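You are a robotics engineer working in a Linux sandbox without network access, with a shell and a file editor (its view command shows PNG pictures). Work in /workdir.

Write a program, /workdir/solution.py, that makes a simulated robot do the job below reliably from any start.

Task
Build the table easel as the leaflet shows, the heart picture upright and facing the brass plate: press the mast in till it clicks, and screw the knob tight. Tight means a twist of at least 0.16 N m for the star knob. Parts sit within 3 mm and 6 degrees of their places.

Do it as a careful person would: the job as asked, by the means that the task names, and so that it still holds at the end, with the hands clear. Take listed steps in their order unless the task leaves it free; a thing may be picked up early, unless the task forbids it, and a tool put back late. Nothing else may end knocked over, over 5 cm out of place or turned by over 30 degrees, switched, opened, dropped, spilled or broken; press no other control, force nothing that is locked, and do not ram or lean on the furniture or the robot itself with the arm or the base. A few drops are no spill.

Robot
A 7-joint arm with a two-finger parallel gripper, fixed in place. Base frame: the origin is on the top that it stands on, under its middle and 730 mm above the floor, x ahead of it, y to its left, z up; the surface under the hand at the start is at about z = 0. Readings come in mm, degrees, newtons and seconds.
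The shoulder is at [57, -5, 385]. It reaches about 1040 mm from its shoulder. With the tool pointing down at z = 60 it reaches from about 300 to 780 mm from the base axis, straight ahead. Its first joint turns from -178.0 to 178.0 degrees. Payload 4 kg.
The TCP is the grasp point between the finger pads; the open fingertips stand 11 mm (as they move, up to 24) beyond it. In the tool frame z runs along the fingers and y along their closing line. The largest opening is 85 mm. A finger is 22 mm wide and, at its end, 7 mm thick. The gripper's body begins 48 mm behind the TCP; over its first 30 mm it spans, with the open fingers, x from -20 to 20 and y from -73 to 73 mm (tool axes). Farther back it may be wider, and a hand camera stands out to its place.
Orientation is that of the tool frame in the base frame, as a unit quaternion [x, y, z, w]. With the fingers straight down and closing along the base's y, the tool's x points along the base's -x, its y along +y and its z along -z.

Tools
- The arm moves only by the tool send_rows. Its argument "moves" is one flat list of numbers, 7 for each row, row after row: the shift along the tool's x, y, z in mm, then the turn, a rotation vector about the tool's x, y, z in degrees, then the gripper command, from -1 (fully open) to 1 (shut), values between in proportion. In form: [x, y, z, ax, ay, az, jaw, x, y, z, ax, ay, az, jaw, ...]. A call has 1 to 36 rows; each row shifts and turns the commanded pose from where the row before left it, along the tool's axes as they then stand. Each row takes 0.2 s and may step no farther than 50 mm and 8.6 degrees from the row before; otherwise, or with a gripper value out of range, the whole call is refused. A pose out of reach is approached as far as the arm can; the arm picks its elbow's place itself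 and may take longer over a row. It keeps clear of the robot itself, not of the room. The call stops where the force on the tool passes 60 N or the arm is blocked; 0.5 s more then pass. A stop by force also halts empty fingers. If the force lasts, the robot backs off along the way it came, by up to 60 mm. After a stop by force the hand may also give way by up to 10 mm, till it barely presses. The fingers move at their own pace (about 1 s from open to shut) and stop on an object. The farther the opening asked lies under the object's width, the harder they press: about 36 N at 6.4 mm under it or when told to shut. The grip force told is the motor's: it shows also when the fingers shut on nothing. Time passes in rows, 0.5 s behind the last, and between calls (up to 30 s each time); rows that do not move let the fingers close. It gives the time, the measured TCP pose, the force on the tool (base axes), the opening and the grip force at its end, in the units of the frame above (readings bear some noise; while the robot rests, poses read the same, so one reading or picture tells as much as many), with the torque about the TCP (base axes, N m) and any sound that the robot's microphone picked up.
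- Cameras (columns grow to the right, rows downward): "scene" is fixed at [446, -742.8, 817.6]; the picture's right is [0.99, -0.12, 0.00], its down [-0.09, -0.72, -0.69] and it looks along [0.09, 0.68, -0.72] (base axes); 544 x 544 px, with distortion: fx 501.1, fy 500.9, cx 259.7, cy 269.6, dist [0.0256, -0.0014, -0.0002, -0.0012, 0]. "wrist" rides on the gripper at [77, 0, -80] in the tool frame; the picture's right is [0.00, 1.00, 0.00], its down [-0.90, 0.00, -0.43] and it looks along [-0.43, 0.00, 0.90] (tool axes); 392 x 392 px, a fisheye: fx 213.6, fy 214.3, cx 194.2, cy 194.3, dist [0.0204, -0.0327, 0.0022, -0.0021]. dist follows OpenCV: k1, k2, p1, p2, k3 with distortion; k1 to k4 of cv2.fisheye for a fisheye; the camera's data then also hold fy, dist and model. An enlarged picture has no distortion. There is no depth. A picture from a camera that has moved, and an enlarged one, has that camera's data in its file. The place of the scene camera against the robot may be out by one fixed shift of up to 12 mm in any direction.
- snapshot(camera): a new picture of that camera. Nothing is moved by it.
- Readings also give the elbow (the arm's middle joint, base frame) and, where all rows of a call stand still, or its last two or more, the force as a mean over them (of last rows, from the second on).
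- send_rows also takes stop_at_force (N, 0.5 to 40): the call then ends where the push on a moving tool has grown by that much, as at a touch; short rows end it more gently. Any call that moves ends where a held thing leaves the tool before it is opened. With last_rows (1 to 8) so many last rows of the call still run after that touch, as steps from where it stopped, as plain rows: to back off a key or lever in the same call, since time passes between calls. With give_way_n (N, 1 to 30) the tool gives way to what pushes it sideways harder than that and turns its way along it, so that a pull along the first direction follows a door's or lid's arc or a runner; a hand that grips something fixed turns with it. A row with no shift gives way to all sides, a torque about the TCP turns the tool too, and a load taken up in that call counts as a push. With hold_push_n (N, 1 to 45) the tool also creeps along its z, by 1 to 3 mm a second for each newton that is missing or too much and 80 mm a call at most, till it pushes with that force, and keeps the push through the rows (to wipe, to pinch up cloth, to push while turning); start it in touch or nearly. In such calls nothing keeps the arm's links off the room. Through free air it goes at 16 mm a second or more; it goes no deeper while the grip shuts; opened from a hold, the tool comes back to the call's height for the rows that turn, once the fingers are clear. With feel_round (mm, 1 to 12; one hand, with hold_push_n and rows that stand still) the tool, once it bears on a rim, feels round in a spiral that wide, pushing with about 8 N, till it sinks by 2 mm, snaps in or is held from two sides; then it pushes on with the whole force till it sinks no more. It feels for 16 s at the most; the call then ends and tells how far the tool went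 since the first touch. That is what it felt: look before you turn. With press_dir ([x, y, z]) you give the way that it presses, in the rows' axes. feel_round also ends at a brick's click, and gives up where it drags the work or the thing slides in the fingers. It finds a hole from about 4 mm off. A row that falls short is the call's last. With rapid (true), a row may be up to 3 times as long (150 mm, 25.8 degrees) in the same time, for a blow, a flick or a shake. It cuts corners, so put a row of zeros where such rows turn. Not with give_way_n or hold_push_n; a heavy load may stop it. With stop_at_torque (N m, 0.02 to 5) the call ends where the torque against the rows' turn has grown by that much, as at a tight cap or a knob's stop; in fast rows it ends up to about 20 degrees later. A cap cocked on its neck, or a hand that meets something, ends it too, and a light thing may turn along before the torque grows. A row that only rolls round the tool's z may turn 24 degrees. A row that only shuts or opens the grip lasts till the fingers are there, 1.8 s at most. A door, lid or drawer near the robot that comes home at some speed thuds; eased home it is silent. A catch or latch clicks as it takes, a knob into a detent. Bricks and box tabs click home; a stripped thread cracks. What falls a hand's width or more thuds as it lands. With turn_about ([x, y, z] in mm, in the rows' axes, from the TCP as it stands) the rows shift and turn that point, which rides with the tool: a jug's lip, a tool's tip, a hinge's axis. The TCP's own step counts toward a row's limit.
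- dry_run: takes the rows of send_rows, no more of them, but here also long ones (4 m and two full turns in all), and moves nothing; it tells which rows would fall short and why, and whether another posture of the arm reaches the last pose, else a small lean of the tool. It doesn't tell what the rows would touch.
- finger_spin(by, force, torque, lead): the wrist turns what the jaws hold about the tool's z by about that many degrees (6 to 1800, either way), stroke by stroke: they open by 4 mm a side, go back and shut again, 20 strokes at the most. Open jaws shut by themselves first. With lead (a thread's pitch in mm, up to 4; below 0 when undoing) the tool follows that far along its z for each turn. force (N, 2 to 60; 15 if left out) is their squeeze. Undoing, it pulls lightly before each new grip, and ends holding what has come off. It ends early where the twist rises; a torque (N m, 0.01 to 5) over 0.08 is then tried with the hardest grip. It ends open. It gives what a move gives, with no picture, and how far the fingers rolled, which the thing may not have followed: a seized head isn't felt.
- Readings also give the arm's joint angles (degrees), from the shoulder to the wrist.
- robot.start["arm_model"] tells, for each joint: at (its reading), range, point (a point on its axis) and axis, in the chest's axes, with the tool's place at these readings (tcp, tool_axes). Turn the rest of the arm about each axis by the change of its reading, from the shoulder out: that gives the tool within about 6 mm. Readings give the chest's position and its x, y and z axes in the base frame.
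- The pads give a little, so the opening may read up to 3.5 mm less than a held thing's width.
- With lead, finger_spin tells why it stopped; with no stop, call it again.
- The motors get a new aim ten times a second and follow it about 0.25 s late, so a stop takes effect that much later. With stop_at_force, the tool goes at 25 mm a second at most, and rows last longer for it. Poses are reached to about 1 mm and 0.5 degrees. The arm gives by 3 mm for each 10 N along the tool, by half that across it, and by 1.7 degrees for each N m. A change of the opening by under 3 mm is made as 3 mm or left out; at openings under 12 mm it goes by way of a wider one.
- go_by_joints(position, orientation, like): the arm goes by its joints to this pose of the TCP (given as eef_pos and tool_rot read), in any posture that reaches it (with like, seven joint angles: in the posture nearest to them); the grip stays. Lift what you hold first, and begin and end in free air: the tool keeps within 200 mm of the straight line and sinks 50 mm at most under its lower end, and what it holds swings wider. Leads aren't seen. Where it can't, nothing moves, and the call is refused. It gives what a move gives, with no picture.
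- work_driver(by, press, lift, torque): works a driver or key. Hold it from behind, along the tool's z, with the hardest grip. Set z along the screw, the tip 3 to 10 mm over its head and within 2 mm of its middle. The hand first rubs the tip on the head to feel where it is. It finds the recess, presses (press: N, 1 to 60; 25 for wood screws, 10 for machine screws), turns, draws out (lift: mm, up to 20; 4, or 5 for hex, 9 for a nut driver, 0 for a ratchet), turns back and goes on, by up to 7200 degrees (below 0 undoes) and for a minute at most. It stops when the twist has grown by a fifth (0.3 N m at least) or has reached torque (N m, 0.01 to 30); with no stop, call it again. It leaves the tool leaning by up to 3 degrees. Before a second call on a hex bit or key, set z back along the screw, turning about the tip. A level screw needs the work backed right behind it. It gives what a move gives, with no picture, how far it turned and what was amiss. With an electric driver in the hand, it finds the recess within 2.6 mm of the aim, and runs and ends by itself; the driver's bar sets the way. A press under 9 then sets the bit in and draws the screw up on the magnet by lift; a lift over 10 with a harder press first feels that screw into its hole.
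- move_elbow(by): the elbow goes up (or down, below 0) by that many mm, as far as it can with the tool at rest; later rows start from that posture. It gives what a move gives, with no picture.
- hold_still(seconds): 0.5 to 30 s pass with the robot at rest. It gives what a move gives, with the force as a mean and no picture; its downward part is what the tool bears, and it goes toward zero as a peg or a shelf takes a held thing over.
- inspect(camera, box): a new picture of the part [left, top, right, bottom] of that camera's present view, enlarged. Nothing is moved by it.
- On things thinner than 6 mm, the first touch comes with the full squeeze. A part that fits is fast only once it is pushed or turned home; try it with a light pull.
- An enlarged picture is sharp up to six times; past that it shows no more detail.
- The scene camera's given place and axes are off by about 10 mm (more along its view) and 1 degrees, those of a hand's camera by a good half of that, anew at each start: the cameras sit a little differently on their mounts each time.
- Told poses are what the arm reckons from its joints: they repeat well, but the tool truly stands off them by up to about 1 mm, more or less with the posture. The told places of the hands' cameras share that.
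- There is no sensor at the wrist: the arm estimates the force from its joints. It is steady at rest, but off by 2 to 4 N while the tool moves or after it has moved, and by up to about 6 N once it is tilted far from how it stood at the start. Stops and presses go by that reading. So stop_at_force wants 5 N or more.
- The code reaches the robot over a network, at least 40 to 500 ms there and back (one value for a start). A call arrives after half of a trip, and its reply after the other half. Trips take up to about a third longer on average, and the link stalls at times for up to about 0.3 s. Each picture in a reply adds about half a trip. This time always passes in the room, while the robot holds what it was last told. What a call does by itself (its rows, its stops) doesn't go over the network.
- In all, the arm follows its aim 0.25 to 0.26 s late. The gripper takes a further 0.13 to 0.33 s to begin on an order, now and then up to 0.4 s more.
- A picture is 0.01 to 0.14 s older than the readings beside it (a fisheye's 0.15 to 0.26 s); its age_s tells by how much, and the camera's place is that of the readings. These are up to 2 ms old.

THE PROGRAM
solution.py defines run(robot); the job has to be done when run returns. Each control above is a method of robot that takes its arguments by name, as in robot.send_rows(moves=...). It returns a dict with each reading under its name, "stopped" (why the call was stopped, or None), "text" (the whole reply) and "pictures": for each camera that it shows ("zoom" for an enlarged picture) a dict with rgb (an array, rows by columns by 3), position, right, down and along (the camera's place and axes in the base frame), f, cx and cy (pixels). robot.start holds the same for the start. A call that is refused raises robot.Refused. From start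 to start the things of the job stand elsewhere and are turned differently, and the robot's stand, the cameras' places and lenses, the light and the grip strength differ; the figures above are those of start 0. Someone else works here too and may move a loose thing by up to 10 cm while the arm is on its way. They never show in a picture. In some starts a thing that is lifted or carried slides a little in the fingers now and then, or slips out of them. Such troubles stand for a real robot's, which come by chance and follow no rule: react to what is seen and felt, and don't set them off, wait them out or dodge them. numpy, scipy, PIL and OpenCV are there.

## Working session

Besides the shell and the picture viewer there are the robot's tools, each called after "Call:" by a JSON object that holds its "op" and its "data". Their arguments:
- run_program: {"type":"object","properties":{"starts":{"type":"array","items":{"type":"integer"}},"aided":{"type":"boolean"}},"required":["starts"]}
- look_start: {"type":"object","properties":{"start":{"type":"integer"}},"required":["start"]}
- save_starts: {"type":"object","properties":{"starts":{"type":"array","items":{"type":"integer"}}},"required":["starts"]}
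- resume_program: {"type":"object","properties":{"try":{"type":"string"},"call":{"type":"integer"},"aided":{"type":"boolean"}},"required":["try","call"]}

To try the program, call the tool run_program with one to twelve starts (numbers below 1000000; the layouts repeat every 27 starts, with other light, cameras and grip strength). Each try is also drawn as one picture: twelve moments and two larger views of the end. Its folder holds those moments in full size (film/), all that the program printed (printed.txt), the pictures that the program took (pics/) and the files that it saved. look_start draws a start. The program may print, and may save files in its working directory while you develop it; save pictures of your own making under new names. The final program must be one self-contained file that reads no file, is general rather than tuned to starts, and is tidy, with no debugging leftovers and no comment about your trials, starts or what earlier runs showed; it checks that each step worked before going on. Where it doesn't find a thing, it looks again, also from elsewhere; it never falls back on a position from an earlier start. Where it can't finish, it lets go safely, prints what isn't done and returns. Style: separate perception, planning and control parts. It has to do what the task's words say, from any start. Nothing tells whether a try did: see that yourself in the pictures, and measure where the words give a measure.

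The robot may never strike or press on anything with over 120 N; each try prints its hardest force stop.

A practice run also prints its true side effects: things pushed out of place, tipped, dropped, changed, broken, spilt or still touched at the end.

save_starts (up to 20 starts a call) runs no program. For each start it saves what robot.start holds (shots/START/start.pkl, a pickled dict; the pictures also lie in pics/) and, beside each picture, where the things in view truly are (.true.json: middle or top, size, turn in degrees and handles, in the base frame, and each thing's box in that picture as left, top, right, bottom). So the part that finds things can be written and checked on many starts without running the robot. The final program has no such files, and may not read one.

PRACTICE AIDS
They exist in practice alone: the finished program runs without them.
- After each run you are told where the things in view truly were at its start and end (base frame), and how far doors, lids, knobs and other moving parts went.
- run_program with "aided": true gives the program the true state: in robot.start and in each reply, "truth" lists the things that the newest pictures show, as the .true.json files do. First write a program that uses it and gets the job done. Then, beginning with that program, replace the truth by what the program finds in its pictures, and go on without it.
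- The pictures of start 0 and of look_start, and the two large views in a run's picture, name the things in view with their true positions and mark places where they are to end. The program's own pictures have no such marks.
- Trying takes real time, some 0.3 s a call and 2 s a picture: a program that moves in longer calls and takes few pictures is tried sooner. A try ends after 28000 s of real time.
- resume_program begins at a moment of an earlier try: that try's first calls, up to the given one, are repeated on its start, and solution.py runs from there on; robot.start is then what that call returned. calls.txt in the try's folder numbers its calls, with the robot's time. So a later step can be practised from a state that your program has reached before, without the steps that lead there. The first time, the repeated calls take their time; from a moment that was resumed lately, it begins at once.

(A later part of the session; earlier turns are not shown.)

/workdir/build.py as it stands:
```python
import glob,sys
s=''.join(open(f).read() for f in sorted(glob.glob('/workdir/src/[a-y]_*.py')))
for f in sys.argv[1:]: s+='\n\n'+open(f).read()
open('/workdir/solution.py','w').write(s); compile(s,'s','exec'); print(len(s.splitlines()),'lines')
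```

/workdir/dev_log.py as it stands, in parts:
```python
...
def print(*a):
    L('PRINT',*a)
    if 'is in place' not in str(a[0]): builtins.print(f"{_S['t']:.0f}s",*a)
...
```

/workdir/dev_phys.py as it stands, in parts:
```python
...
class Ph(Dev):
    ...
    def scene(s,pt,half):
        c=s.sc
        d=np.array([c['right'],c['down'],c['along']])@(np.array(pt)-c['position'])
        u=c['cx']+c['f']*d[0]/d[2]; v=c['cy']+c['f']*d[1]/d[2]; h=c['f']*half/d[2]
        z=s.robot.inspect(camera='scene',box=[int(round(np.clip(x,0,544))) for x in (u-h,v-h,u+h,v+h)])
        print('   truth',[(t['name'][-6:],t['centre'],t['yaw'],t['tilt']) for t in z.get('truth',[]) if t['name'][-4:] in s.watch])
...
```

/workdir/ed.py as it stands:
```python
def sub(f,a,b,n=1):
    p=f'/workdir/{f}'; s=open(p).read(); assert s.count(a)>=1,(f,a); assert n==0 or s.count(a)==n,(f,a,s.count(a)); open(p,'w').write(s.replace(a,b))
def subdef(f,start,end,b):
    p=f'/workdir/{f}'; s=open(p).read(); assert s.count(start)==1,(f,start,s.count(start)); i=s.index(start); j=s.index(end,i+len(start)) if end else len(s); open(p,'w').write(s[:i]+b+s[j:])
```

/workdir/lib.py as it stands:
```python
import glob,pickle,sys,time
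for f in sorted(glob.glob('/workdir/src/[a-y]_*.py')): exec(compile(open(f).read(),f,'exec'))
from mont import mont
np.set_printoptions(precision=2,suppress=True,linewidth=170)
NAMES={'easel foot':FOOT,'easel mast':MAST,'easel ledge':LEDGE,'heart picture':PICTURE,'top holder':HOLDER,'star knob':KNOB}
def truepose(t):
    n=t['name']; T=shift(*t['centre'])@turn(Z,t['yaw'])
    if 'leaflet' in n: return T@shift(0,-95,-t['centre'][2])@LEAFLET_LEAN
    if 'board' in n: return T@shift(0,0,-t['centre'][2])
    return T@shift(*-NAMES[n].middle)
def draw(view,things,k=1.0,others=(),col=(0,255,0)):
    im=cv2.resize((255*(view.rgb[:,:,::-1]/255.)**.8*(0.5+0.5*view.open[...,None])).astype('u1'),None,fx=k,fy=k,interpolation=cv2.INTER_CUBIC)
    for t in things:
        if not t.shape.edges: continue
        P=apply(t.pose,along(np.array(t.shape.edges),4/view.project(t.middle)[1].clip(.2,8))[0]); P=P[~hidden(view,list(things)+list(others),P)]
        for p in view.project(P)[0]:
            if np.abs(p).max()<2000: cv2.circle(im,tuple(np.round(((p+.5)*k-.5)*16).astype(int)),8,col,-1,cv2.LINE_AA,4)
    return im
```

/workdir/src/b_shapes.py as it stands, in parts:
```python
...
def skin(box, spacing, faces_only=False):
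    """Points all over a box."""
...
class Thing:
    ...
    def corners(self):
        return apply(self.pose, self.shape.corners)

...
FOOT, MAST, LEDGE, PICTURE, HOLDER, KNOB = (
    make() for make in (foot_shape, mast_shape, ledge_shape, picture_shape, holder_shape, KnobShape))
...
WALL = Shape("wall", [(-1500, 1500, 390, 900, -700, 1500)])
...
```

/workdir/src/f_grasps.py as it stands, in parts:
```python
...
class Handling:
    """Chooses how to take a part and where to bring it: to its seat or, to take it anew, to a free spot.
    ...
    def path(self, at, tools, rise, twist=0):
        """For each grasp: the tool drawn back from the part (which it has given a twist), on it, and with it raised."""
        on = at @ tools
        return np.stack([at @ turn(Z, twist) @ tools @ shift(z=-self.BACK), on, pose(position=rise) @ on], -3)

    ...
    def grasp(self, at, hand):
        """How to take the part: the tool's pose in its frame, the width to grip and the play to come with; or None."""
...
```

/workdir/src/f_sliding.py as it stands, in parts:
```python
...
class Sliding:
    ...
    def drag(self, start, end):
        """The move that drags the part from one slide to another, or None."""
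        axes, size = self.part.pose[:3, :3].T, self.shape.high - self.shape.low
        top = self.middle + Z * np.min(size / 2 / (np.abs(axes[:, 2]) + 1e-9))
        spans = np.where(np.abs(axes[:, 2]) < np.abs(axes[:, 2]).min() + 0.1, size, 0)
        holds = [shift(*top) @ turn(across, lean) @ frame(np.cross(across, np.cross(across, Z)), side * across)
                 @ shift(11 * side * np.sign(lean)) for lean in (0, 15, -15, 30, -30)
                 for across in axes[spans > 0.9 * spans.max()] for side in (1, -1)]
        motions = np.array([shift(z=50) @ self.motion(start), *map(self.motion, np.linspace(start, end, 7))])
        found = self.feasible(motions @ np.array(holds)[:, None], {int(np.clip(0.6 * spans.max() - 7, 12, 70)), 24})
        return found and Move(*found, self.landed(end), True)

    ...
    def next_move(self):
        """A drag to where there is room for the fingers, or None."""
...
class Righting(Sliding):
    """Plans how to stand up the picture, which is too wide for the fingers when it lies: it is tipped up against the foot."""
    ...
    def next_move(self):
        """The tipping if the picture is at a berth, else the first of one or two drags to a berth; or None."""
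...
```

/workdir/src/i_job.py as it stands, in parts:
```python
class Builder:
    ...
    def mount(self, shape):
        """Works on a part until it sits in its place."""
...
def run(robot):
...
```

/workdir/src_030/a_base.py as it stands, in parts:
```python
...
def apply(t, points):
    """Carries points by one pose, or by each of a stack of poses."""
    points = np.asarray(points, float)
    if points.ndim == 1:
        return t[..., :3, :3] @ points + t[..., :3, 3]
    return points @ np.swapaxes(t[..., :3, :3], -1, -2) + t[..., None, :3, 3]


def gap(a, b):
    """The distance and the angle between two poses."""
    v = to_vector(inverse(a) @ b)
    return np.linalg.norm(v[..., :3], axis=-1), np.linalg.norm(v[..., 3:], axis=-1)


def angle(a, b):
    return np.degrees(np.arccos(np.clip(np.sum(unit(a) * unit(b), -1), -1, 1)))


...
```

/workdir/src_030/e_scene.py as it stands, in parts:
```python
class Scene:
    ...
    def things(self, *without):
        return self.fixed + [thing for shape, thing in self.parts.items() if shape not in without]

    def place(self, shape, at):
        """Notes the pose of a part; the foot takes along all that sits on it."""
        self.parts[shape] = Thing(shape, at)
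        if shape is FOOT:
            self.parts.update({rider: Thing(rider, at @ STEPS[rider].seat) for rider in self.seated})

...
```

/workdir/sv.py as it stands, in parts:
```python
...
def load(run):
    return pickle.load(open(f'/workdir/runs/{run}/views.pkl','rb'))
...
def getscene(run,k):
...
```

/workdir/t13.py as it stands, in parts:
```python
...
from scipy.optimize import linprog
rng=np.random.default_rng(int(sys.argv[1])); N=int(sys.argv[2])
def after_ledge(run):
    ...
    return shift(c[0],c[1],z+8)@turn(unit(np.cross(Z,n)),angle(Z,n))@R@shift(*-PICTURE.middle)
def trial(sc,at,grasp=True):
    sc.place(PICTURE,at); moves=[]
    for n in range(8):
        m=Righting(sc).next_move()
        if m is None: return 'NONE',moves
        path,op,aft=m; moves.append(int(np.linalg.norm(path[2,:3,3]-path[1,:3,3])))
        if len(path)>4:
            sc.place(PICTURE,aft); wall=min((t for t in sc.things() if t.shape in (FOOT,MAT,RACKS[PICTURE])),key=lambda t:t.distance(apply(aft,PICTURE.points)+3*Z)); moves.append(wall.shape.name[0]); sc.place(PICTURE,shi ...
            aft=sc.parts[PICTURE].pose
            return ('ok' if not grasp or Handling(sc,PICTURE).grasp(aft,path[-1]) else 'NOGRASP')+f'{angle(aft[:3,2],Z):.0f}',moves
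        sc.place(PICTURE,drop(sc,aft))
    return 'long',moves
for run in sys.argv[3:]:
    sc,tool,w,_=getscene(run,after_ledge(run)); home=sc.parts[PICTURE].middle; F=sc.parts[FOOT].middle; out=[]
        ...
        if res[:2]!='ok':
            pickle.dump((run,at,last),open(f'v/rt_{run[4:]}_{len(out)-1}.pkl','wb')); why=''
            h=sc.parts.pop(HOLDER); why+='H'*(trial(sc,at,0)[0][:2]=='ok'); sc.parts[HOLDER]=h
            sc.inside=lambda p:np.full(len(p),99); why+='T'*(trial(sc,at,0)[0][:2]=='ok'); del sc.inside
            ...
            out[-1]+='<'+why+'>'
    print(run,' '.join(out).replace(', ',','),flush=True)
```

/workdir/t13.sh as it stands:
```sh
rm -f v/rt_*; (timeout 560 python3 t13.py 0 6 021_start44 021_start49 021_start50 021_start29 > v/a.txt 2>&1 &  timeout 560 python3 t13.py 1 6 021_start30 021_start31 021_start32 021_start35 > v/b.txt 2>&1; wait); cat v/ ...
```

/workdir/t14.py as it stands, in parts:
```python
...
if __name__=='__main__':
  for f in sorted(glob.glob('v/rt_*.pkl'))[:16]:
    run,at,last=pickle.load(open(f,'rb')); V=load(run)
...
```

```bash
cd /workdir && sed -n 1,175p src/b_shapes.py; cat sv.py dev_cfg.py dev_drop.py dev_resume.py dev_log.py lg.sh
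```

```text
# ======================================================================================
# The things: each in its own frame, with z up from its underside and its front to -y.
# A box is (x0, x1, y0, y1, z0, z1).
# ======================================================================================

def loop(corners):
    corners = np.array(corners, float)
    return list(np.stack([corners, np.roll(corners, -1, 0)], 1))


def outline(x0, x1, y0, y1, z):
    return loop([(x0, y0, z), (x1, y0, z), (x1, y1, z), (x0, y1, z)])


def ring(radius, z, sides=8, lobes=0.0):
    return loop([heading(a) * (radius - lobes * np.cos(np.radians(6 * a))) + z * Z
                 for a in np.arange(sides) * 360 / sides])


def wires(box):
    low, high = outline(*box[:5]), outline(*box[:4], box[5])
    return low + high + [np.array([a[0], b[0]]) for a, b in zip(low, high)]


def mouth(x0, x1, y0, y1, z, bevel):
    """The two rims of a bevelled hole; a bevel below 0 is that of a hole in an underside."""
    b = abs(bevel)
    return outline(x0 - b, x1 + b, y0 - b, y1 + b, z) + outline(x0, x1, y0, y1, z - bevel)


def carve(box, *holes):
    """Boxes that fill what the holes leave of a box."""
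    pieces = [box]
    for hole in holes:
        whole, pieces = pieces, []
        for rest in map(list, whole):
            if any(rest[k] >= hole[k + 1] or rest[k + 1] <= hole[k] for k in (0, 2, 4)):
                pieces.append(rest)
                continue
            for k in (0, 2, 4):
                pieces += [rest[:k] + [a, b] + rest[k + 2:]
                           for a, b in ((rest[k], hole[k]), (hole[k + 1], rest[k + 1])) if a < b]
                rest[k:k + 2] = max(rest[k], hole[k]), min(rest[k + 1], hole[k + 1])
    return pieces


def skin(box, spacing, faces_only=False):
    """Points all over a box."""
    low, high = np.array(box[::2], float), np.array(box[1::2], float)
    ticks = [np.r_[0, (np.arange(n) + 0.5) / n, 1] for n in np.ceil((high - low) / spacing)]
    grid = np.stack(np.meshgrid(*ticks), -1).reshape(-1, 3)
    sides = np.isin(grid, (0, 1)).sum(1)
    return low + (high - low) * grid[sides == 1 if faces_only else sides >= 1]


def behind(boxes, eye, points):
    """Which of the points the boxes hide from the eye."""
    ray = (points - eye)[:, None] + 1e-9
    a, b = (boxes[:, ::2] + 0.3 - eye) / ray, (boxes[:, 1::2] - 0.3 - eye) / ray
    enter, leave = np.minimum(a, b).max(2), np.maximum(a, b).min(2)
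    return ((enter < leave) & (enter < 1) & (leave > 0)).any(1)


def along(edges, spacing):
    """Evenly spread points on edges, with the directions and the indices of their edges."""
    spans = edges[:, 1] - edges[:, 0]
    lengths = np.linalg.norm(spans, axis=1)
    ends = np.cumsum(lengths / spacing)
    at = np.arange(0.5, ends[-1])
    k = np.searchsorted(ends, at)
    return edges[k, 1] - spans[k] * ((ends[k] - at) / (lengths / spacing)[k])[:, None], unit(spans[k]), k


class Shape:
    """A rigid form: the boxes that it fills, its edges, and its colours as (material, box) pairs.

    It looks the same at so many turns about its z axis.
    """

    def __init__(self, name, boxes, edges=(), paint=(), turns=1):
        self.turns = turns
        self.name, self.boxes, self.edges, self.paint = name, np.array(boxes, float), list(edges), list(paint)
        self.low, self.high = self.boxes[:, ::2].min(0), self.boxes[:, 1::2].max(0)
        self.middle, self.radius = (self.low + self.high) / 2, np.linalg.norm(self.high - self.low) / 2
        self.corners = np.array(list(itertools.product(*zip(self.low, self.high))))

    def joined(self, other, offset=(0, 0, 0)):
        """This shape with another one fixed to it."""
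        sides = np.repeat(offset, 2)
        return Shape(self.name, [*self.boxes, *(other.boxes + sides)], self.edges + [e + offset for e in other.edges],
                     self.paint + [(material, box + sides) for material, box in other.paint], self.turns)

    def hides(self, eye, points):
        return behind(self.boxes, eye, points)

    def points(self):
        return np.unique(np.vstack([skin(box, 12) for box in self.boxes]).round(), axis=0)

    def focus(self):
        """The middle of the edges."""
        ends = np.vstack(self.edges)
        return (ends.min(0) + ends.max(0)) / 2

    def marks(self):
        """A sparse likeness: points on edges, their directions, coloured spots and their materials."""
        edges = np.array(self.edges)
        points, directions, _ = along(edges, np.linalg.norm(edges[:, 1] - edges[:, 0], axis=1).sum() / 140)
        spots, materials = [], []
        for material in dict.fromkeys(m for m, _ in self.paint):
            some = np.vstack([skin(box, self.radius / 6, True) for m, box in self.paint if m == material])
            some = some[np.any([~behind(self.boxes, self.middle + 2000 * d, some) for d in (X, -X, Y, -Y, Z, -Z)], 0)]
            spots += list(np.random.default_rng(0).permutation(some)[:30])
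            materials += [list(MATERIALS).index(material)] * (len(spots) - len(materials))
        return points, directions, np.array(spots), np.array(materials)

    def sight(self):
        """Which marks show well, by the elevation and the azimuth of the eye in steps of 10 degrees."""
        points = np.vstack([self.marks[0], self.marks[2]])
        eyes = [[turn(Z, a)[:3, :3] @ turn(Y, -e)[:3, 0] for a in range(-175, 180, 10)] for e in range(-85, 90, 10)]
        table = np.array([[~self.hides(self.focus + 9 * self.radius * e, points) for e in row] for row in eyes])
        return minimum_filter(table, (3, 3, 1), mode=("nearest", "wrap", "nearest"))


class Thing:
    """A shape at a pose."""

    def __init__(self, shape, at):
        self.shape, self.pose = shape, at

    @property
    def middle(self):
        return apply(self.pose, self.shape.middle)

    @property
    def corners(self):
        return apply(self.pose, self.shape.corners)

    def hides(self, eye, points):
        back = inverse(self.pose)
        return self.shape.hides(apply(back, eye), apply(back, points))

    def distance(self, points):
        """How far the nearest of the points is from the thing, if that is under 50 mm."""
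        points = points[np.linalg.norm(points - self.middle, axis=1) < self.shape.radius + 50]
        local, boxes = apply(inverse(self.pose), points)[:, None], self.shape.boxes
        out = np.maximum(boxes[:, ::2] - local, local - boxes[:, 1::2])
        return (np.linalg.norm(np.maximum(out, 0), axis=2) + np.minimum(out.max(2), 0)).min(initial=50)


def block(name, material, box):
    return Shape(name, [box], wires(box), [(material, box)])


def foot_shape():
    slab, top, plate = (-89.6, 89.6, -59.6, 59.6, 0, 26), (-40, 40, -18, 40, 26, 52), (-30, 30, -50, -34, 25, 26.8)
    wood = carve(top, (-12.3, 12.3, 11.7, 28.3, 30, 52))
    edges = wires(slab) + wires(top) + outline(*plate[:4], 26.7) + mouth(-11.3, 11.3, 12.7, 27.3, 52, 1.5)
    paint = [("walnut", box) for box in wood] + [("granite", slab), ("yellow", plate)]
    return Shape("foot", [slab, plate] + wood, edges, paint)


def mast_shape():
    body = (-11, 11, -7, 7, 0, 162)
    edges = wires(body) + outline(*body[:5]) + outline(*body[:4], 162) + outline(-9, 9, -5, 5, 164) + ring(3.3, 172)
    paint = [("beech", (*body[:4], z - 1, z + 1)) for z in (3, 10, 60, 105, 150)]
    paint += [("brass", (-2.8, 2.8, -2.8, 2.8, z - 1, z + 1)) for z in (167.5, 169.5)]
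    return Shape("mast", [body, (-9, 9, -5, 5, 161, 164), (-3, 3, -3, 3, 163, 172)], edges, paint, 2)


# usage: sv.py RUN_START v1 v2 ... -> v/sv.png
import sys
from lib import *
SH={s.name:s for s in (FOOT,MAST,LEDGE,PICTURE,HOLDER,KNOB,LEAFLET,MAT,*RACKS.values())}
def load(run):
    return pickle.load(open(f'/workdir/runs/{run}/views.pkl','rb'))
def getview(V,k):
    p,(me,tool,w,things,cargo,seated),fits=V[k]
    v=View(p,Thing(hand_shape(round(w)),tool),me)
    return v,[Thing(SH[n],a) for n,a in things if n in SH],[Thing(SH[n],a) for n,a in cargo],[Thing(SH[n],a) for n,a in fits if a is not None and n in SH]
if __name__=='__main__':
    V=load(sys.argv[1]); ims=[]
    for a in sys.argv[2:]:
        raw=a.endswith('r'); k=int(a.rstrip('r'))
        v,things,cargo,fits=getview(V,k)
        im=draw(v,[] if raw else fits,640/v.size,cargo)
        cv2.putText(im,a,(5,20),0,.7,(0,0,255),2); ims.append(im)
    n=min(3,len(ims)); 
    while len(ims)%n: ims.append(ims[0]*0)
    cv2.imwrite('v/sv.png',np.vstack([np.hstack(ims[i:i+n]) for i in range(0,len(ims),n)]))
def getscene(run,k):
    V=load(run); p,(me,tool,w,things,cargo,seated),fits=V[k]; S=dict(SH,wall=WALL,pedestal=PEDESTAL.shape)
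    import os; f=f'/workdir/runs/{run}/start.pkl'
    sc=Scene(Arm(pickle.load(open(f if os.path.exists(f) else f'/workdir/shots/{int(run.split("start")[1])%27}/start.pkl','rb')))); sc.fixed=[]
    for n,a in things:
        if S[n] in STEPS or S[n] is FOOT: sc.parts[S[n]]=Thing(S[n],a)
        else: sc.fixed.append(Thing(S[n],a))
    sc.seated=[S[n] for n in seated[0]]; sc.table=sc.parts[FOOT].pose[2,3]
    return sc,tool,w,[Thing(S[n],a) for n,a in cargo]
DROPS={'mast':2,'ledge':3}; STOP_AT='picture'; CAP=1500
# ---- development: lets go of parts on the way, to exercise the recovery ----
_D={'rng':None,'left':None,'on':False}
def _due(s):
    if _D['rng'] is None: _D['rng']=np.random.default_rng(int(s.robot.start['pictures']['scene']['rgb'].sum())); _D['left']=dict(DROPS)
    if s.held and _D['on'] and _D['left'].get(s.held.shape.name,0)>0:
        _D['left'][s.held.shape.name]-=1; return True
def _drop(s,f):
    L('DROP',s.held.shape.name,round(f,2),s.cargo[0].middle)
    s.robot.send_rows(moves=[0.]*6+[1-2*min(85,s.held_width+10)/85]); s.rows([np.zeros(6)])
_swing=Body.swing
def swing(s,posture,splits=2):
    if _due(s):
        f=_D['rng'].uniform(0.05,1); _swing(s,s.posture+f*(posture-s.posture)); _drop(s,f)
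    return _swing(s,posture,splits)
Body.swing=swing
_fo=Body.follow
def follow(s,path,**k):
    if len(path)>9 and _due(s):
        f=_D['rng'].uniform(0,1); _fo(s,path[:1+int(f*len(path))]); _drop(s,f)
    return _fo(s,path,**k)
Body.follow=follow
_tr=Body.travel
def travel(s,path):
    _D['on']=True
    try: return _tr(s,path)
    finally: _D['on']=False
Body.travel=travel
_mount=Builder.mount
def mount(s,shape):
    if shape.name==globals().get('STOP_AT'): raise Setback('stop')
    return _mount(s,shape)
Builder.mount=mount
# ---- resume harness: restores the program's knowledge from an earlier run; EXP(builder) is then called ----
import pickle
def resumed(robot,run,k):
    import os; f=f'/workdir/runs/{run}/start.pkl'
    first=pickle.load(open(f if os.path.exists(f) else f'/workdir/shots/{int(run.split("start")[1])%27}/start.pkl','rb'))
    now=dict(robot.start)
    class P:
        Refused=robot.Refused; start=first
        def __getattr__(s,n): return getattr(robot,n)
    b=Builder(P()); b.body.reading=now; b.body.aim=b.body.tool; b.body.asked=b.body.opening
    p,(me,tool,w,things,cargo,seated),fits=pickle.load(open(f'/workdir/runs/{run}/views.pkl','rb'))[k]
    S={s.name:s for s in (FOOT,MAST,LEDGE,PICTURE,HOLDER,KNOB,LEAFLET,MAT,WALL,PEDESTAL.shape,*RACKS.values())}
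    sc=b.scene; sc.fixed=[]
    for n,a in things:
        if S[n] in STEPS or S[n] is FOOT: sc.parts[S[n]]=Thing(S[n],a)
        else: sc.fixed.append(Thing(S[n],a))
    sc.seated=[S[n] for n in seated[0]]; sc.table=sc.parts[FOOT].pose[2,3]; b.eyes.mount=me
    return b
def tr(b,name='heart picture',cam='scene'):
    r=b.body.robot.snapshot(camera=cam); t=[t for t in r['truth'] if t['name']==name]
    return (t[0]['centre'],t[0]['yaw'],t[0]['tilt']) if t else None
def run(robot):
    b=resumed(robot,*FROM); EXP(b)
# ---- development wrapper ----
import pickle,time,os,traceback,builtins
np.set_printoptions(precision=1,suppress=True,linewidth=200)
_L=open('log.txt','w'); _S={'truth':{},'views':[],'t':0}
SCREW=globals().get('SCREW',True)
NM={'foot':'easel foot','mast':'easel mast','ledge':'easel ledge','picture':'heart picture','top holder':'top holder','star knob':'star knob'}
def L(*a): builtins.print(f"{_S['t']:5.0f}",*a,file=_L,flush=True)
def print(*a):
    L('PRINT',*a)
    if 'is in place' not in str(a[0]): builtins.print(f"{_S['t']:.0f}s",*a)
def err(shape,at):
    t=_S['truth'].get(NM.get(shape.name))
    if t is None or at is None: return ''
    return f"err {apply(at,shape.middle)-t['centre']} yaw {(azimuth(at[:3,0])-t['yaw']+180/shape.turns)%(360/shape.turns)-180/shape.turns:.1f} tilt {angle(at[:3,2],Z):.1f}/{t['tilt']}"
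_search=search
def search(views,shape,*a,**k):
    t0=time.process_time(); m,at=_search(views,shape,*a,**k)
    if k.get('tilt')==0: return m,at
    if shape is LEAFLET: L('leaflet',[t['centre']+[t['yaw']] for n,t in _S['truth'].items() if 'leaf' in n],azimuth(at[:3,0]))
    L(f"  search {shape.name} n={len(views)}{'L' if len(a[0])>9 else ''} v{len(_S['views'])-1} {m:.2f}",None if at is None else apply(at,shape.middle),err(shape,at),f"{time.process_time()-t0:.0f}s"); _S['views'][-1][2].append((shape.name,at)); return m,at
_me=true_mount
def true_mount(*a):
    r=_me(*a); L('  mount',to_vector(inverse(a[0])@r[0]),'misfit',round(r[2],1),err(FOOT,r[1])); return r
def wrap(cls,name,after):
    f=getattr(cls,name)
    def g(s,*a,**k):
        pre=(s.body.held.pose if getattr(getattr(s,'body',None),'held',None) else None); r=f(s,*a,**k); after(s,a,r,pre); return r
    setattr(cls,name,g)
def _w(s,a,r,pre): _S['views'].append(({'rgb':r.rgb.astype('u1'),'f':r.lens[0,0],'cx':r.lens[0,2],'cy':r.lens[1,2]},(s.mount,s.body.tool,s.body.opening,[(t.shape.name,t.pose) for t in s.scene.things()],[(t.shape.name,t.pose) for t in s.body.cargo],([h.name for h in s.scene.seated],dict(_S['truth']))),[])); _S['v']=r
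wrap(Eyes,'window',_w)
def _h(s,a,r,pre):
    c=s.body.cargo[0]; P=pose(position=apply(pre,c.shape.middle)); _S['views'][-1][2].append((c.shape.name,c.pose))
    L(f"  in hand v{len(_S['views'])-1}",to_vector(inverse(P)@s.body.held.pose@inverse(pre)@P),f"{score([_S['v']],c.shape,c.pose[None],.3)[0]:.2f}",err(c.shape,c.pose))
wrap(Eyes,'look_in_hand',_h)
def _e(s,a,r,pre):
    F=s.scene.parts[FOOT].pose; _S['views'][-1][2][:]=[(h.name,s.scene.parts[h].pose) for h in [FOOT]+s.scene.seated]
    L(f"  easel v{len(_S['views'])-1} {score([_S['v']],s.scene.easel().shape,F[None],.5,s.body.cargo)[0]:.2f}",err(FOOT,F),*[f"{h.name} {to_vector(inverse(F@STEPS[h].seat)@s.scene.parts[h].pose)}" for h in s.scene.seated])
wrap(Eyes,'look_at_easel',_e)
def _s(s,a,r,pre):
    p=s.scene.parts[a[0]].pose; _S['views'][-1][2].append((a[0].name,p))
    L(f"  sits v{len(_S['views'])-1}",r,to_vector(inverse(s.scene.parts[FOOT].pose@a[1])@p),f"{score([_S['v']],a[0],p[None],.3,s.scene.things(a[0]))[0]:.2f}",err(a[0],p))
wrap(Eyes,'sits',_s)
wrap(Handling,'grasp',lambda s,a,r,p:L('GRASP none') if r is None else L('GRASP',s.shape.name,apply(r[0],Z*(fingertip(r[1])-8)),f"lean {angle((a[0]@r[0])[:3,2],-Z):.0f} w{r[1]} +{r[2]}"))
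for _c in (Righting,Sliding): wrap(_c,'next_move',lambda s,a,r,p:L('MOVE none') if r is None else L('MOVE','drag' if r.drags else 'tip',s.middle,apply(r.after,s.shape.middle),f"turn {gap(s.part.pose,r.after)[1]:.0f} lean {angle(r.path[0,:3,2],-Z):.0f} w{r.opening}"))
wrap(Body,'wipe',lambda s,a,r,p:L('    wiped off',(s.tool-a[0][-1])[:3,3],s.force,s.reading['stopped'] or ''))
def _f(s,a,r,pre):
    p=s.scene.parts[PICTURE].pose; L('  face',p[:3,2],p[:3,1],err(PICTURE,p),_S['truth'].get('easel foot',{}).get('centre'),_S['truth'].get('picture board',{}).get('centre'))
wrap(Eyes,'look_at_face',_f)
_lw=Scene.low_way
def low_way(s,tool,posture,path,load,middle):
    t0=time.process_time(); w=_lw(s,tool,posture,path,load,middle)
    if w is not None: _S['q']=s.arm.track(posture,w[None])[0][0,-1]
    L('    low none' if w is None else f"    low {len(w)} z {np.median(apply(w,middle)[:,2]):.0f} q {_S['q'].round()}",f"{time.process_time()-t0:.0f}s"); return w
Scene.low_way=low_way
_tv=Body.travel
def travel(s,path):
    _S['q']=None; _tv(s,path)
    if _S['q'] is not None: L('    arrived dq',(s.posture-_S['q']).round())
Body.travel=travel
_ww=which_way
def which_way(v,t,o,f):
    r=_ww(v,t,o,f); L('  way',np.array([proof(v,Thing(t.shape,a),o) for a in t.pose@LIKES[t.shape]]).round(),'FLIP' if gap(r,t.pose)[1]>45 else ''); return r
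wrap(Handling,'destination',lambda s,a,r,p:L('DEST',None if r[0] is None else r[0][:3,3],r[1]))
_line=Body.line
def line(s,goal,speed=200,**k):
    d=gap(s.tool,goal)[0]
    try: return _line(s,goal,speed,**k)
    finally:
      if 0<k.get('stop_at_force',0)<12 or s.reading['stopped'] or s.reading.get('heard') or gap(s.tool,goal)[0]>1.8 or np.abs(s.force).max()>5 or speed==10: L(f"    line {d:.0f}",float(k.get('stop_at_force',0)) or '','off',(s.tool-goal)[:3,3],f"{gap(s.tool,goal)[1]:.1f} F",s.force,'STOP' if 'as much as' in (s.reading['stopped'] or '') else s.reading['stopped'] or '',s.reading.get('heard') or '')
Body.line=line
_follow=Body.follow
def follow(s,path,**k):
    r=_follow(s,path,**k)
    if len(path)==24 or len(path)==36 and gap(path[0],path[-1])[0]<9: L("    helix off",(s.tool-path[-1])[:3,3],'F',s.force,s.reading['stopped'] or '',s.reading.get('heard') or '')
    return r
Body.follow=follow
_build=Builder.build
def build(s):
    try: _build(s)
    except Setback: raise
    except Exception: L(traceback.format_exc()); builtins.print(traceback.format_exc()[-500:]); raise
Builder.build=build
if not SCREW:
    Builder.TIGHT_HEIGHT=201.3; _call=Body.call
    def _c(s,control,**a):
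        if control!='finger_spin': return _call(s,control,**a)
        return {'stopped':'torque asked'}
    Body.call=_c
_run=run
def run(robot):
    class R:
        Refused=robot.Refused; start=robot.start
        def __getattr__(s,k):
            def f(**a):
                try: r=getattr(robot,k)(**a)
                except robot.Refused as e: L('    REFUSED',k,e); raise
                _S['t']=r.get('clock',_S['t'])
                if _S['t']>globals().get('CAP',1400): raise KeyboardInterrupt('cap')
                for t in r.get('truth',[]): _S['truth'][t['name']]=t
                if k=='go_by_joints': L('    swing',np.array(r['eef_pos']).round(),np.array(r['joint angles']).round(),'dq',np.abs(np.array(r['joint angles'])-a['like']).max().round(),r['stopped'] or '',r.get('heard') or '')
                elif k=='finger_spin': L('    spin',r['eef_pos'],r['stopped'],'|',' '.join(l for l in r['text'].splitlines() if 'roll' in l)[:250])
                elif k=='send_rows' and not any(a['moves'][:6]) and (a['moves'][6]==1 or r.get('heard')): L('    grip',r['gripper_width'],r['grasp_force'],r['contact_force'],r.get('heard') or '')
                return r
            return f
    pickle.dump(dict(robot.start),open('start.pkl','wb'))
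    try: _run(R())
    except KeyboardInterrupt: builtins.print('CAP')
    except Exception: L(traceback.format_exc()); builtins.print(traceback.format_exc()[-500:])
    pickle.dump(_S['views'],open('views.pkl','wb'))
#!/bin/bash
# lg.sh RUN_START [from-pattern]
sed -n "/${2:-.}/,\$p" /workdir/runs/$1/log.txt | sed 's/  */ /g; s/\[ /[/g; s/ \]/]/g' | cut -c1-${W:-150}
```

```bash
cd /workdir && export OMP_NUM_THREADS=1 OPENBLAS_NUM_THREADS=1 && python3 - <<'E'
from ed import *
sub('src/f_sliding.py',"{int(np.clip(0.6 * spans.max() - 7, 12, 70)), 24})","(int(np.clip(0.6 * spans.max() - 7, 12, 70)), 24))")
subdef('t13.py','def trial(','for run in sys.argv','''def trial(sc,at,grasp=True):
    sc.place(PICTURE,at); moves=[]
    for n in range(6):
        m=Righting(sc,PICTURE).next_move()
        if m is None: return 'NONE',moves
        moves.append((int(np.linalg.norm((m.after-sc.parts[PICTURE].pose)[:3]@np.r_[PICTURE.middle,1])),int(gap(m.after,sc.parts[PICTURE].pose)[1])))
        sc.place(PICTURE,m.after)
        if not m.drags:
            return ('ok' if not grasp or Handling(sc,PICTURE).grasp(m.after,m.path[-1]) else 'NOGRASP')+f'{angle(m.after[:3,2],Z):.0f}',moves[:-1]
    return 'long',moves
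''')
subdef('t13.py',"            pickle.dump((run,at,last)","    print(run,",'''            pickle.dump((run,at,last),open(f'v/rt_{run[4:]}_{len(out)-1}.pkl','wb'))
''')
E
time timeout 500 python3 t13.py 0 3 021_start44
```

```text
021_start44 ok0[]1s ok0[(43,5)]2s ok90[(21,29)]2s
real	0m6.621s
user	0m5.494s
sys	0m0.404s
```

```bash
cd /workdir && export OMP_NUM_THREADS=1 OPENBLAS_NUM_THREADS=1 && sed -i 's/t13.py 0 6/t13.py 0 10/; s/t13.py 1 6/t13.py 1 10/' t13.sh && time bash t13.sh
```

```text
021_start44 ok0[]1s ok0[(43,5)]2s ok90[(21,29)]2s ok0[(98,43)]2s ok90[]1s ok90[(40,38)]2s ok90[]1s ok180[(16,19)]2s ok0[]1s ok90[(26,41)]2s
021_start49 ok90[(55,29)]33s ok90[(40,39)]4s ok180[(46,40)]36s ok0[(69,56)]3s ok90[(109,55)]4s ok90[(44,7)]4s ok90[(36,22)]4s ok0[(85,48)]3s ok0[(109,10)]3s ok90[(39,18)]4s
021_start50 ok90[(85,94)]5s NONE[(89,0)]1s NONE[(40,30)]1s NONE[(57,6)]1s ok90[(120,29),(49,36)]3s NONE[]0s NONE[(89,30)]1s ok0[(113,30),(169,30),(85,50)]4s ok90[(138,39)]2s NONE[(89,0)]1s
021_start29 ok180[(54,54)]2s ok90[]1s ok180[(19,23)]3s ok0[(54,39)]2s ok0[(78,63)]3s ok90[(41,35)]2s ok90[(45,6)]1s ok0[(142,23)]1s ok0[(63,66)]3s ok90[(41,8)]2s
021_start30 ok90[(30,8)]4s ok90[(25,14)]3s ok90[(90,3)]23s ok90[(74,63)]2s ok90[(90,10)]5s NONE[(50,5)]1s ok0[(80,0),(93,24)]6s NONE[(89,0)]1s NONE[(5,40)]2s NONE[(57,5)]7s
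021_start31 ok0[(48,18)]2s ok180[(52,5)]30s ok180[(30,2)]38s ok90[(31,20)]12s ok90[(56,29),(49,21)]14s NONE[(40,3)]1s ok90[(22,12)]22s ok0[(56,30),(50,15)]4s ok90[(112,21)]21s ok90[(29,8)]20s
021_start32 ok90[(28,21)]12s ok90[(63,36)]14s ok90[(35,19)]14s ok90[(56,32)]2s ok90[(26,21)]2s ok0[(65,33)]2s ok90[(79,18)]14s NONE[(40,5)]1s ok0[(42,23)]2s ok0[(39,25)]2s
021_start35 NONE[(36,6)]1s NONE[(35,4)]1s NONE[(35,5)]1s ok180[(90,9)]5s NONE[(5,40)]1s ok0[(164,59)]2s ok0[(99,35)]2s NONE[]0s ok90[(169,33)]4s NONE[(4,40)]1s
real	5m13.609s
user	7m31.617s
sys	0m7.163s
```

```bash
cd /workdir && export OMP_NUM_THREADS=1 OPENBLAS_NUM_THREADS=1 && cat > t28.py <<'E'
from sv import *
import glob
def after_ledge(run): return next(k for k,v in enumerate(load(run)) if v[1][5][0]==['mast','ledge'])
def top(sc,extra,k=0.6):
    im=np.full((480,480,3),255,'u1'); F=sc.parts[FOOT].middle
    px=lambda P:np.c_[240-(P[:,1]-F[1])*k,240-(P[:,0]-F[0])*k].round().astype(np.int32)
    for t in sorted(sc.things(PICTURE),key=lambda t:t.corners[:,2].max()):
        if t.shape is WALL: col=(220,220,255)
        for b in t.shape.boxes:
            P=apply(t.pose,skin(b,9999)); h=P[:,2].max(); g=int(np.clip(230-h*3,40,230))
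            cv2.polylines(im,[cv2.convexHull(px(P))],True,(g,g,g),1) if h>200 else cv2.fillConvexPoly(im,cv2.convexHull(px(P)),(g,g,g))
    for at,col in extra: cv2.polylines(im,[cv2.convexHull(px(apply(at,PICTURE.corners)))],True,col,2)
    c=px(sc.arm.shoulder[None])[0]
    for r in (300,780): cv2.circle(im,tuple(map(int,c)),int(r*k),(0,160,0),1)
    return im
if __name__=='__main__':
  ims=[]; S={}
  for f in sorted(glob.glob('v/rt_*.pkl')):
    run,at,last=pickle.load(open(f,'rb'))
    if run not in S: S[run]=getscene(run,after_ledge(run))[0]
    im=top(S[run],[(at,(0,0,255)),(last,(255,0,0))]); cv2.putText(im,f[5:-4],(5,20),0,.6,(0,0,255),2); ims.append(im)
  while len(ims)%4: ims.append(ims[0]*0)
  cv2.imwrite('v/sv.png',np.vstack([np.hstack(ims[i:i+4]) for i in range(0,len(ims),4)][:4]))
E
python3 t28.py
```

```text
(no output)
```

View /workdir/v/sv.png

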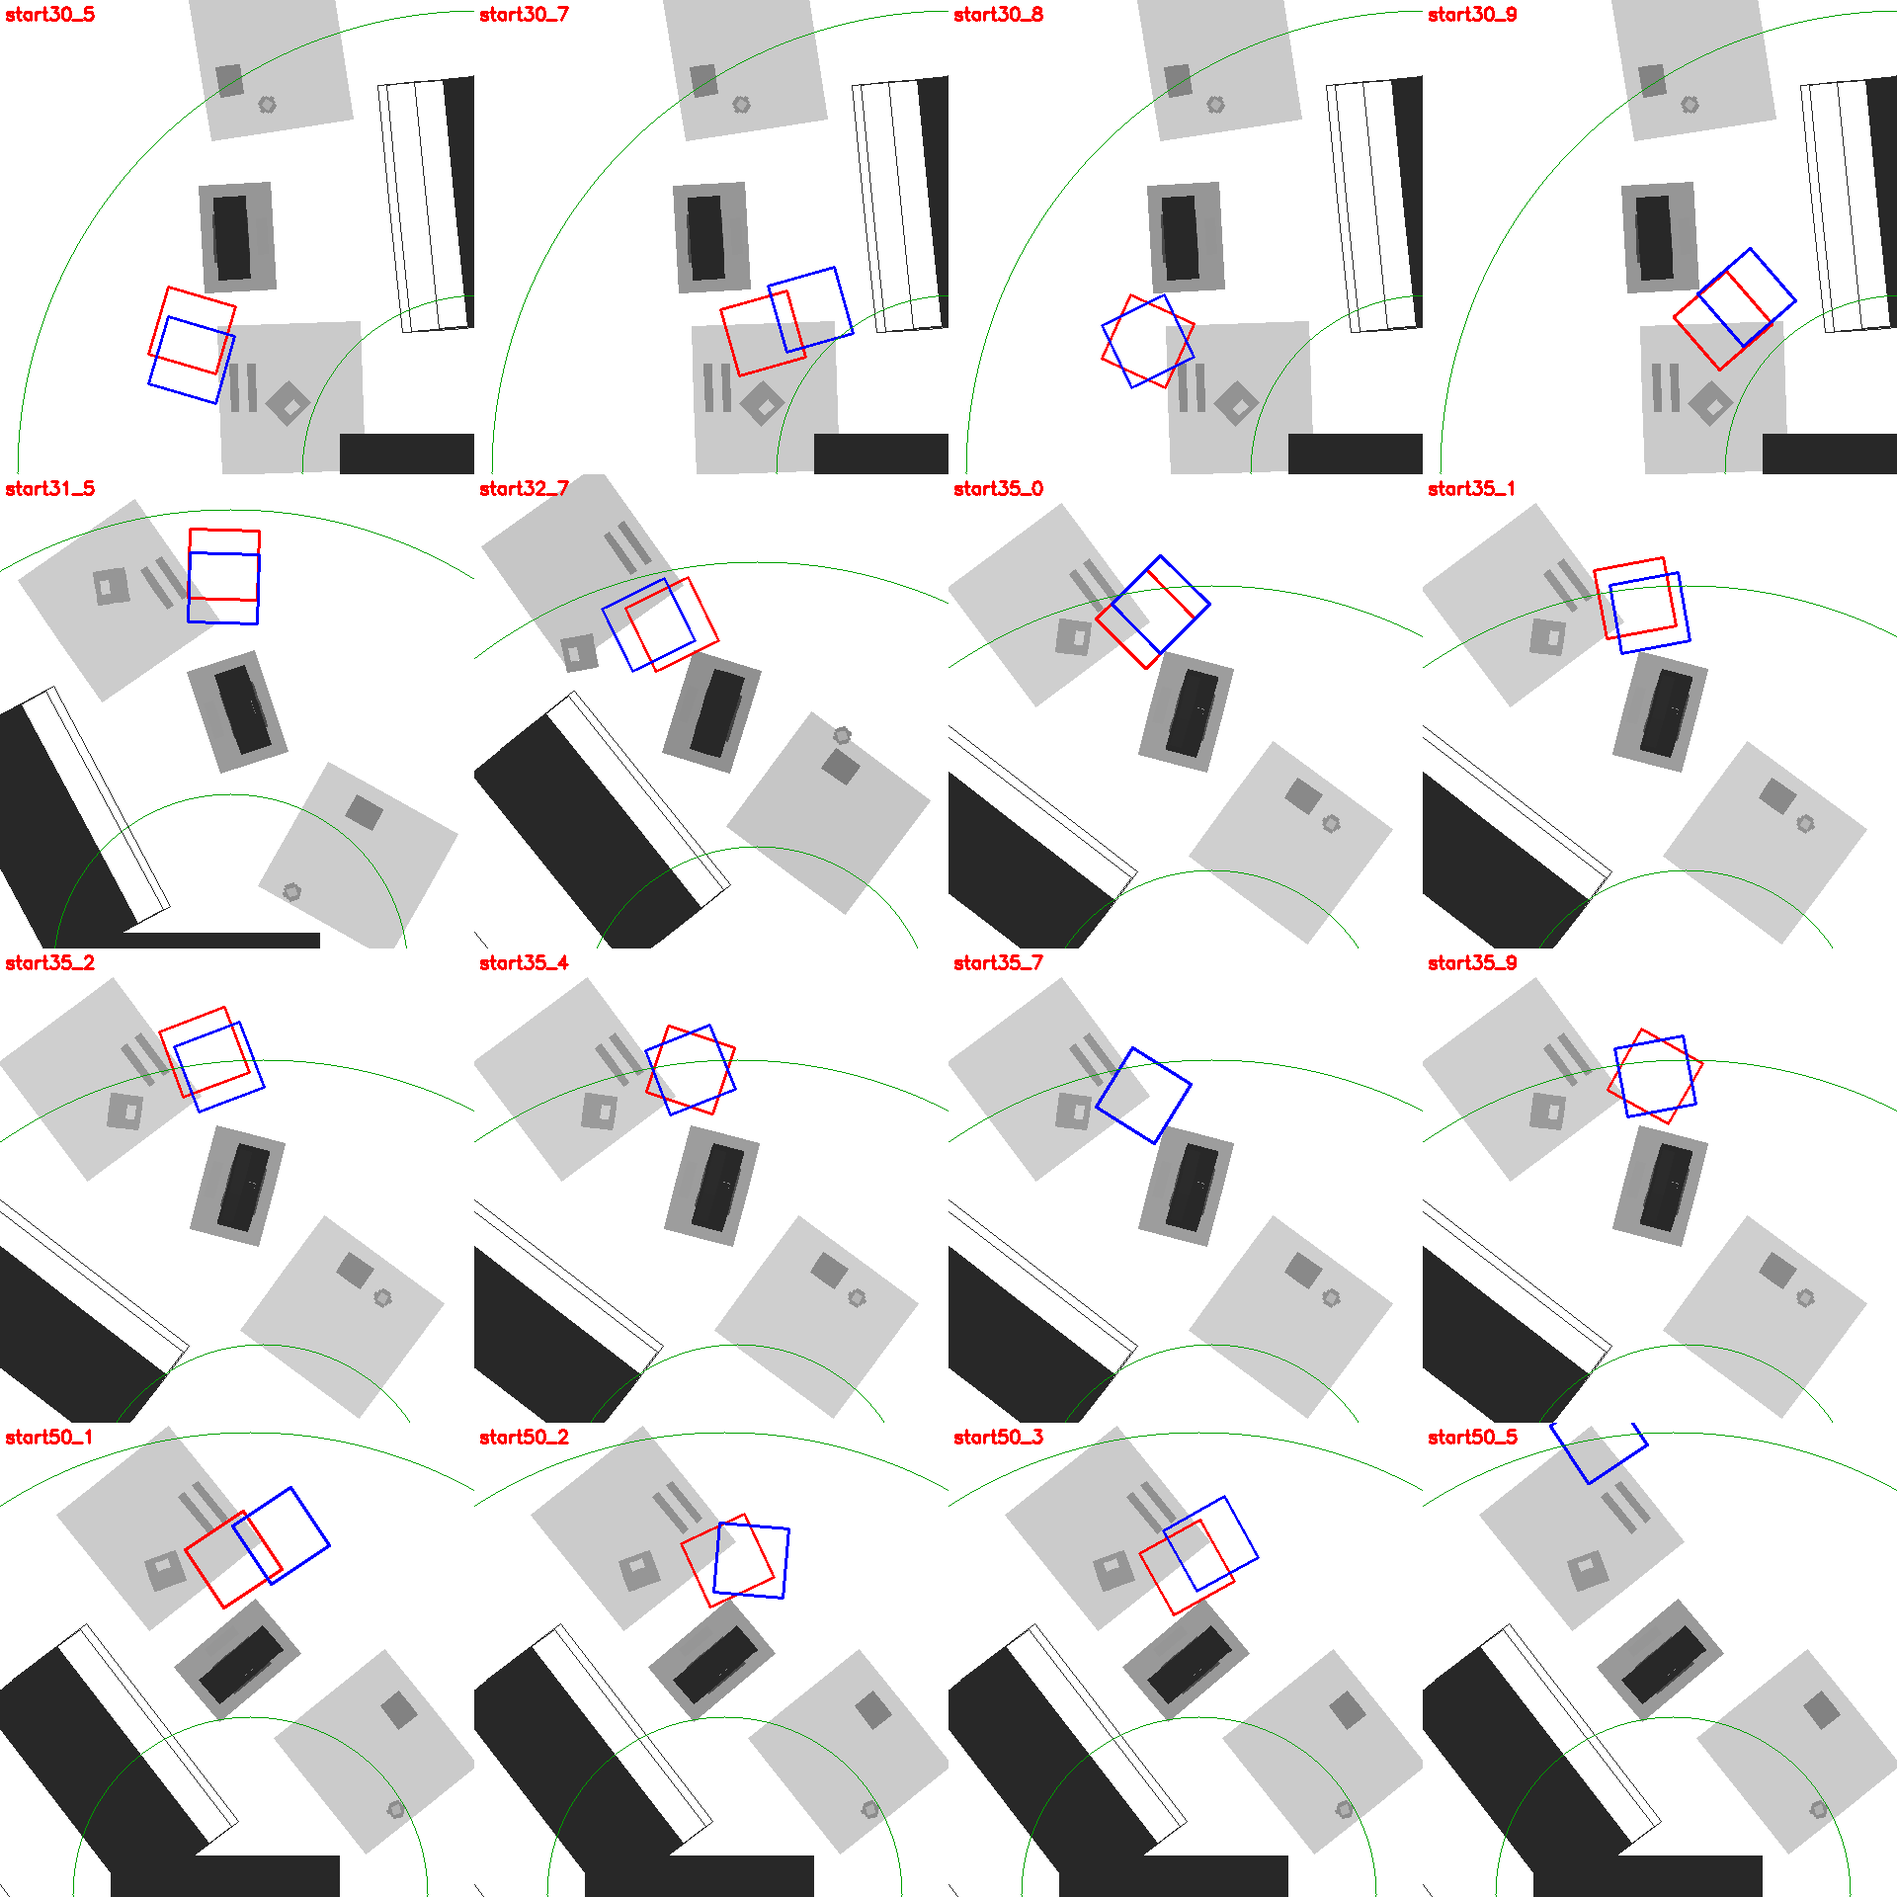

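```bash
cd /workdir && export OMP_NUM_THREADS=1 OPENBLAS_NUM_THREADS=1 && sed -i 's/        sc.place(PICTURE,m.after)/        sc.place(PICTURE,drop(sc,m.after) if m.drags else m.after)/' t13.py && cat > t29.py <<'E'
import sys,glob
src=open('t13.py').read(); exec(src[:src.index('for run in sys.argv')].replace("rng=np.random.default_rng(int(sys.argv[1])); N=int(sys.argv[2])",""))
S={}
for f in sorted(glob.glob('v/rt_*.pkl'))[int(sys.argv[1])::2]:
    run,at,last=pickle.load(open(f,'rb'))
    if run not in S: S[run]=getscene(run,after_ledge(run))[0]
    t0=time.process_time(); r=trial(S[run],at); print(f[5:-4],r,round(time.process_time()-t0),flush=True)
E
(python3 t29.py 0 > v/a.txt 2>&1 & python3 t29.py 1 > v/b.txt 2>&1; wait); sort v/a.txt v/b.txt
```

```text
start30_5 ('ok0', [(50, 5), (150, 40), (273, 20)]) 3
start30_7 ('ok90', [(89, 0), (63, 13)]) 4
start30_8 ('long', [(5, 40), (6, 40), (5, 40), (6, 40), (5, 40), (6, 40)]) 11
start30_9 ('ok0', [(57, 5), (34, 52)]) 10
start31_5 ('ok0', [(40, 3), (53, 20)]) 3
start32_7 ('ok90', [(40, 5), (38, 47)]) 13
start35_0 ('long', [(36, 6), (25, 40), (35, 3), (35, 4), (35, 3), (35, 4)]) 4
start35_1 ('long', [(35, 4), (35, 4), (35, 4), (35, 4), (35, 4), (35, 4)]) 3
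start35_2 ('long', [(35, 5), (4, 40), (5, 40), (4, 40), (5, 40), (4, 40)]) 4
start35_4 ('long', [(5, 40), (5, 40), (5, 40), (5, 40), (5, 40), (5, 40)]) 4
start35_7 ('NONE', []) 0
start35_9 ('NONE', [(4, 40)]) 1
start50_1 ('ok0', [(89, 0), (75, 8)]) 3
start50_2 ('ok90', [(40, 30), (37, 45)]) 3
start50_3 ('ok90', [(57, 6), (74, 13)]) 3
start50_5 ('NONE', []) 0
start50_6 ('ok180', [(89, 30), (61, 5)]) 3
start50_9 ('ok90', [(89, 0), (69, 13)]) 3
```

```bash
cd /workdir && export OMP_NUM_THREADS=1 OPENBLAS_NUM_THREADS=1 && python3 t24.py 025_start51:mast:24 026_start53:mast:25 026_start55:ledge:42; cat > dev_exp.py <<'E'
FROM=('021_start35',32)
def EXP(b):
    b.body.asked=20; b.scene.parts.pop(PICTURE,None); b.mount(PICTURE)
E
python3 build.py dev_resume.py dev_exp.py dev_log.py; ls runs | tail -3; sed -n 100,108p runs/021_start35/calls.txt | cut -c1-150
```

```text
025_start51:mast:24 False 0.48 [ 0.56 -0.28 -2.35] 85.7 86 1 GRASP (array([  0.,   0., 132.]), 'lean 3 w14 +24', False) 4
026_start53:mast:25 False 0.32 [ 0.47 -0.88  0.35] 0.2 0 7 GRASP (array([  0.,   0., 132.]), 'lean 0 w14 +32', True) 2
026_start55:ledge:42 False 0.5 [-0.94 -0.11  0.35] 179.9 180 2 GRASP None 23
2346 lines
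028_start55
029_start35
030_start35
100 256.8 s inspect
101 257.1 s inspect
102 257.4 s inspect
103 257.7 s inspect
104 277.4 s go_by_joints
105 278.6 s hold_still
106 278.8 s inspect
107 281.2 s send_rows
108 282.4 s hold_still
```

```bash
cd /workdir && cat > dev_exp.py <<'E'
FROM=('021_start35',32); CAP=800
def EXP(b):
    b.body.asked=20; b.mount(PICTURE)
E
python3 build.py dev_resume.py dev_exp.py dev_log.py
```

```text
2346 lines
```

Call:
{"op": "resume_program", "data": {"try": "021_start35", "call": 106, "aided": true}}

```text
start 35: the program ran to its end; ended at 429 s after 54 calls; force stops 0; side effects: none; picture: runs/031_start35/film.png
truly, at the start (base frame, mm): easel foot middle [627.0, 44.0, 26.0], turned 165.0 degrees; easel ledge middle [416.0, -54.0, 18.0], turned 166.0 degrees; heart picture middle [836.0, 202.0, 68.0], turned 37.0 degrees; top holder middle [748.0, 235.0, 18.0], turned 173.0 degrees; easel mast middle [484.0, -153.0, 95.0], turned 54.0 degrees; star knob middle [438.0, -202.0, 20.0], turned 27.0 degrees; mast board middle [406.0, -134.0, 17.0], turned 54.0 degrees
truly, at the end (base frame, mm): easel foot middle [627.0, 43.0, 26.0], turned 165.0 degrees; easel ledge middle [625.0, 34.0, 61.0], turned 165.0 degrees; heart picture middle [628.0, 45.0, 123.0], turned 165.0 degrees; top holder middle [746.0, 235.0, 18.0], turned 172.0 degrees; easel mast middle [621.0, 24.0, 116.0], turned -15.0 degrees; star knob middle [438.0, -202.0, 20.0], turned 27.0 degrees; easel leaflet middle [414.0, 349.0, 133.0], turned 53.0 degrees; picture board middle [803.0, 277.0, 15.0], turned 37.0 degrees
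```

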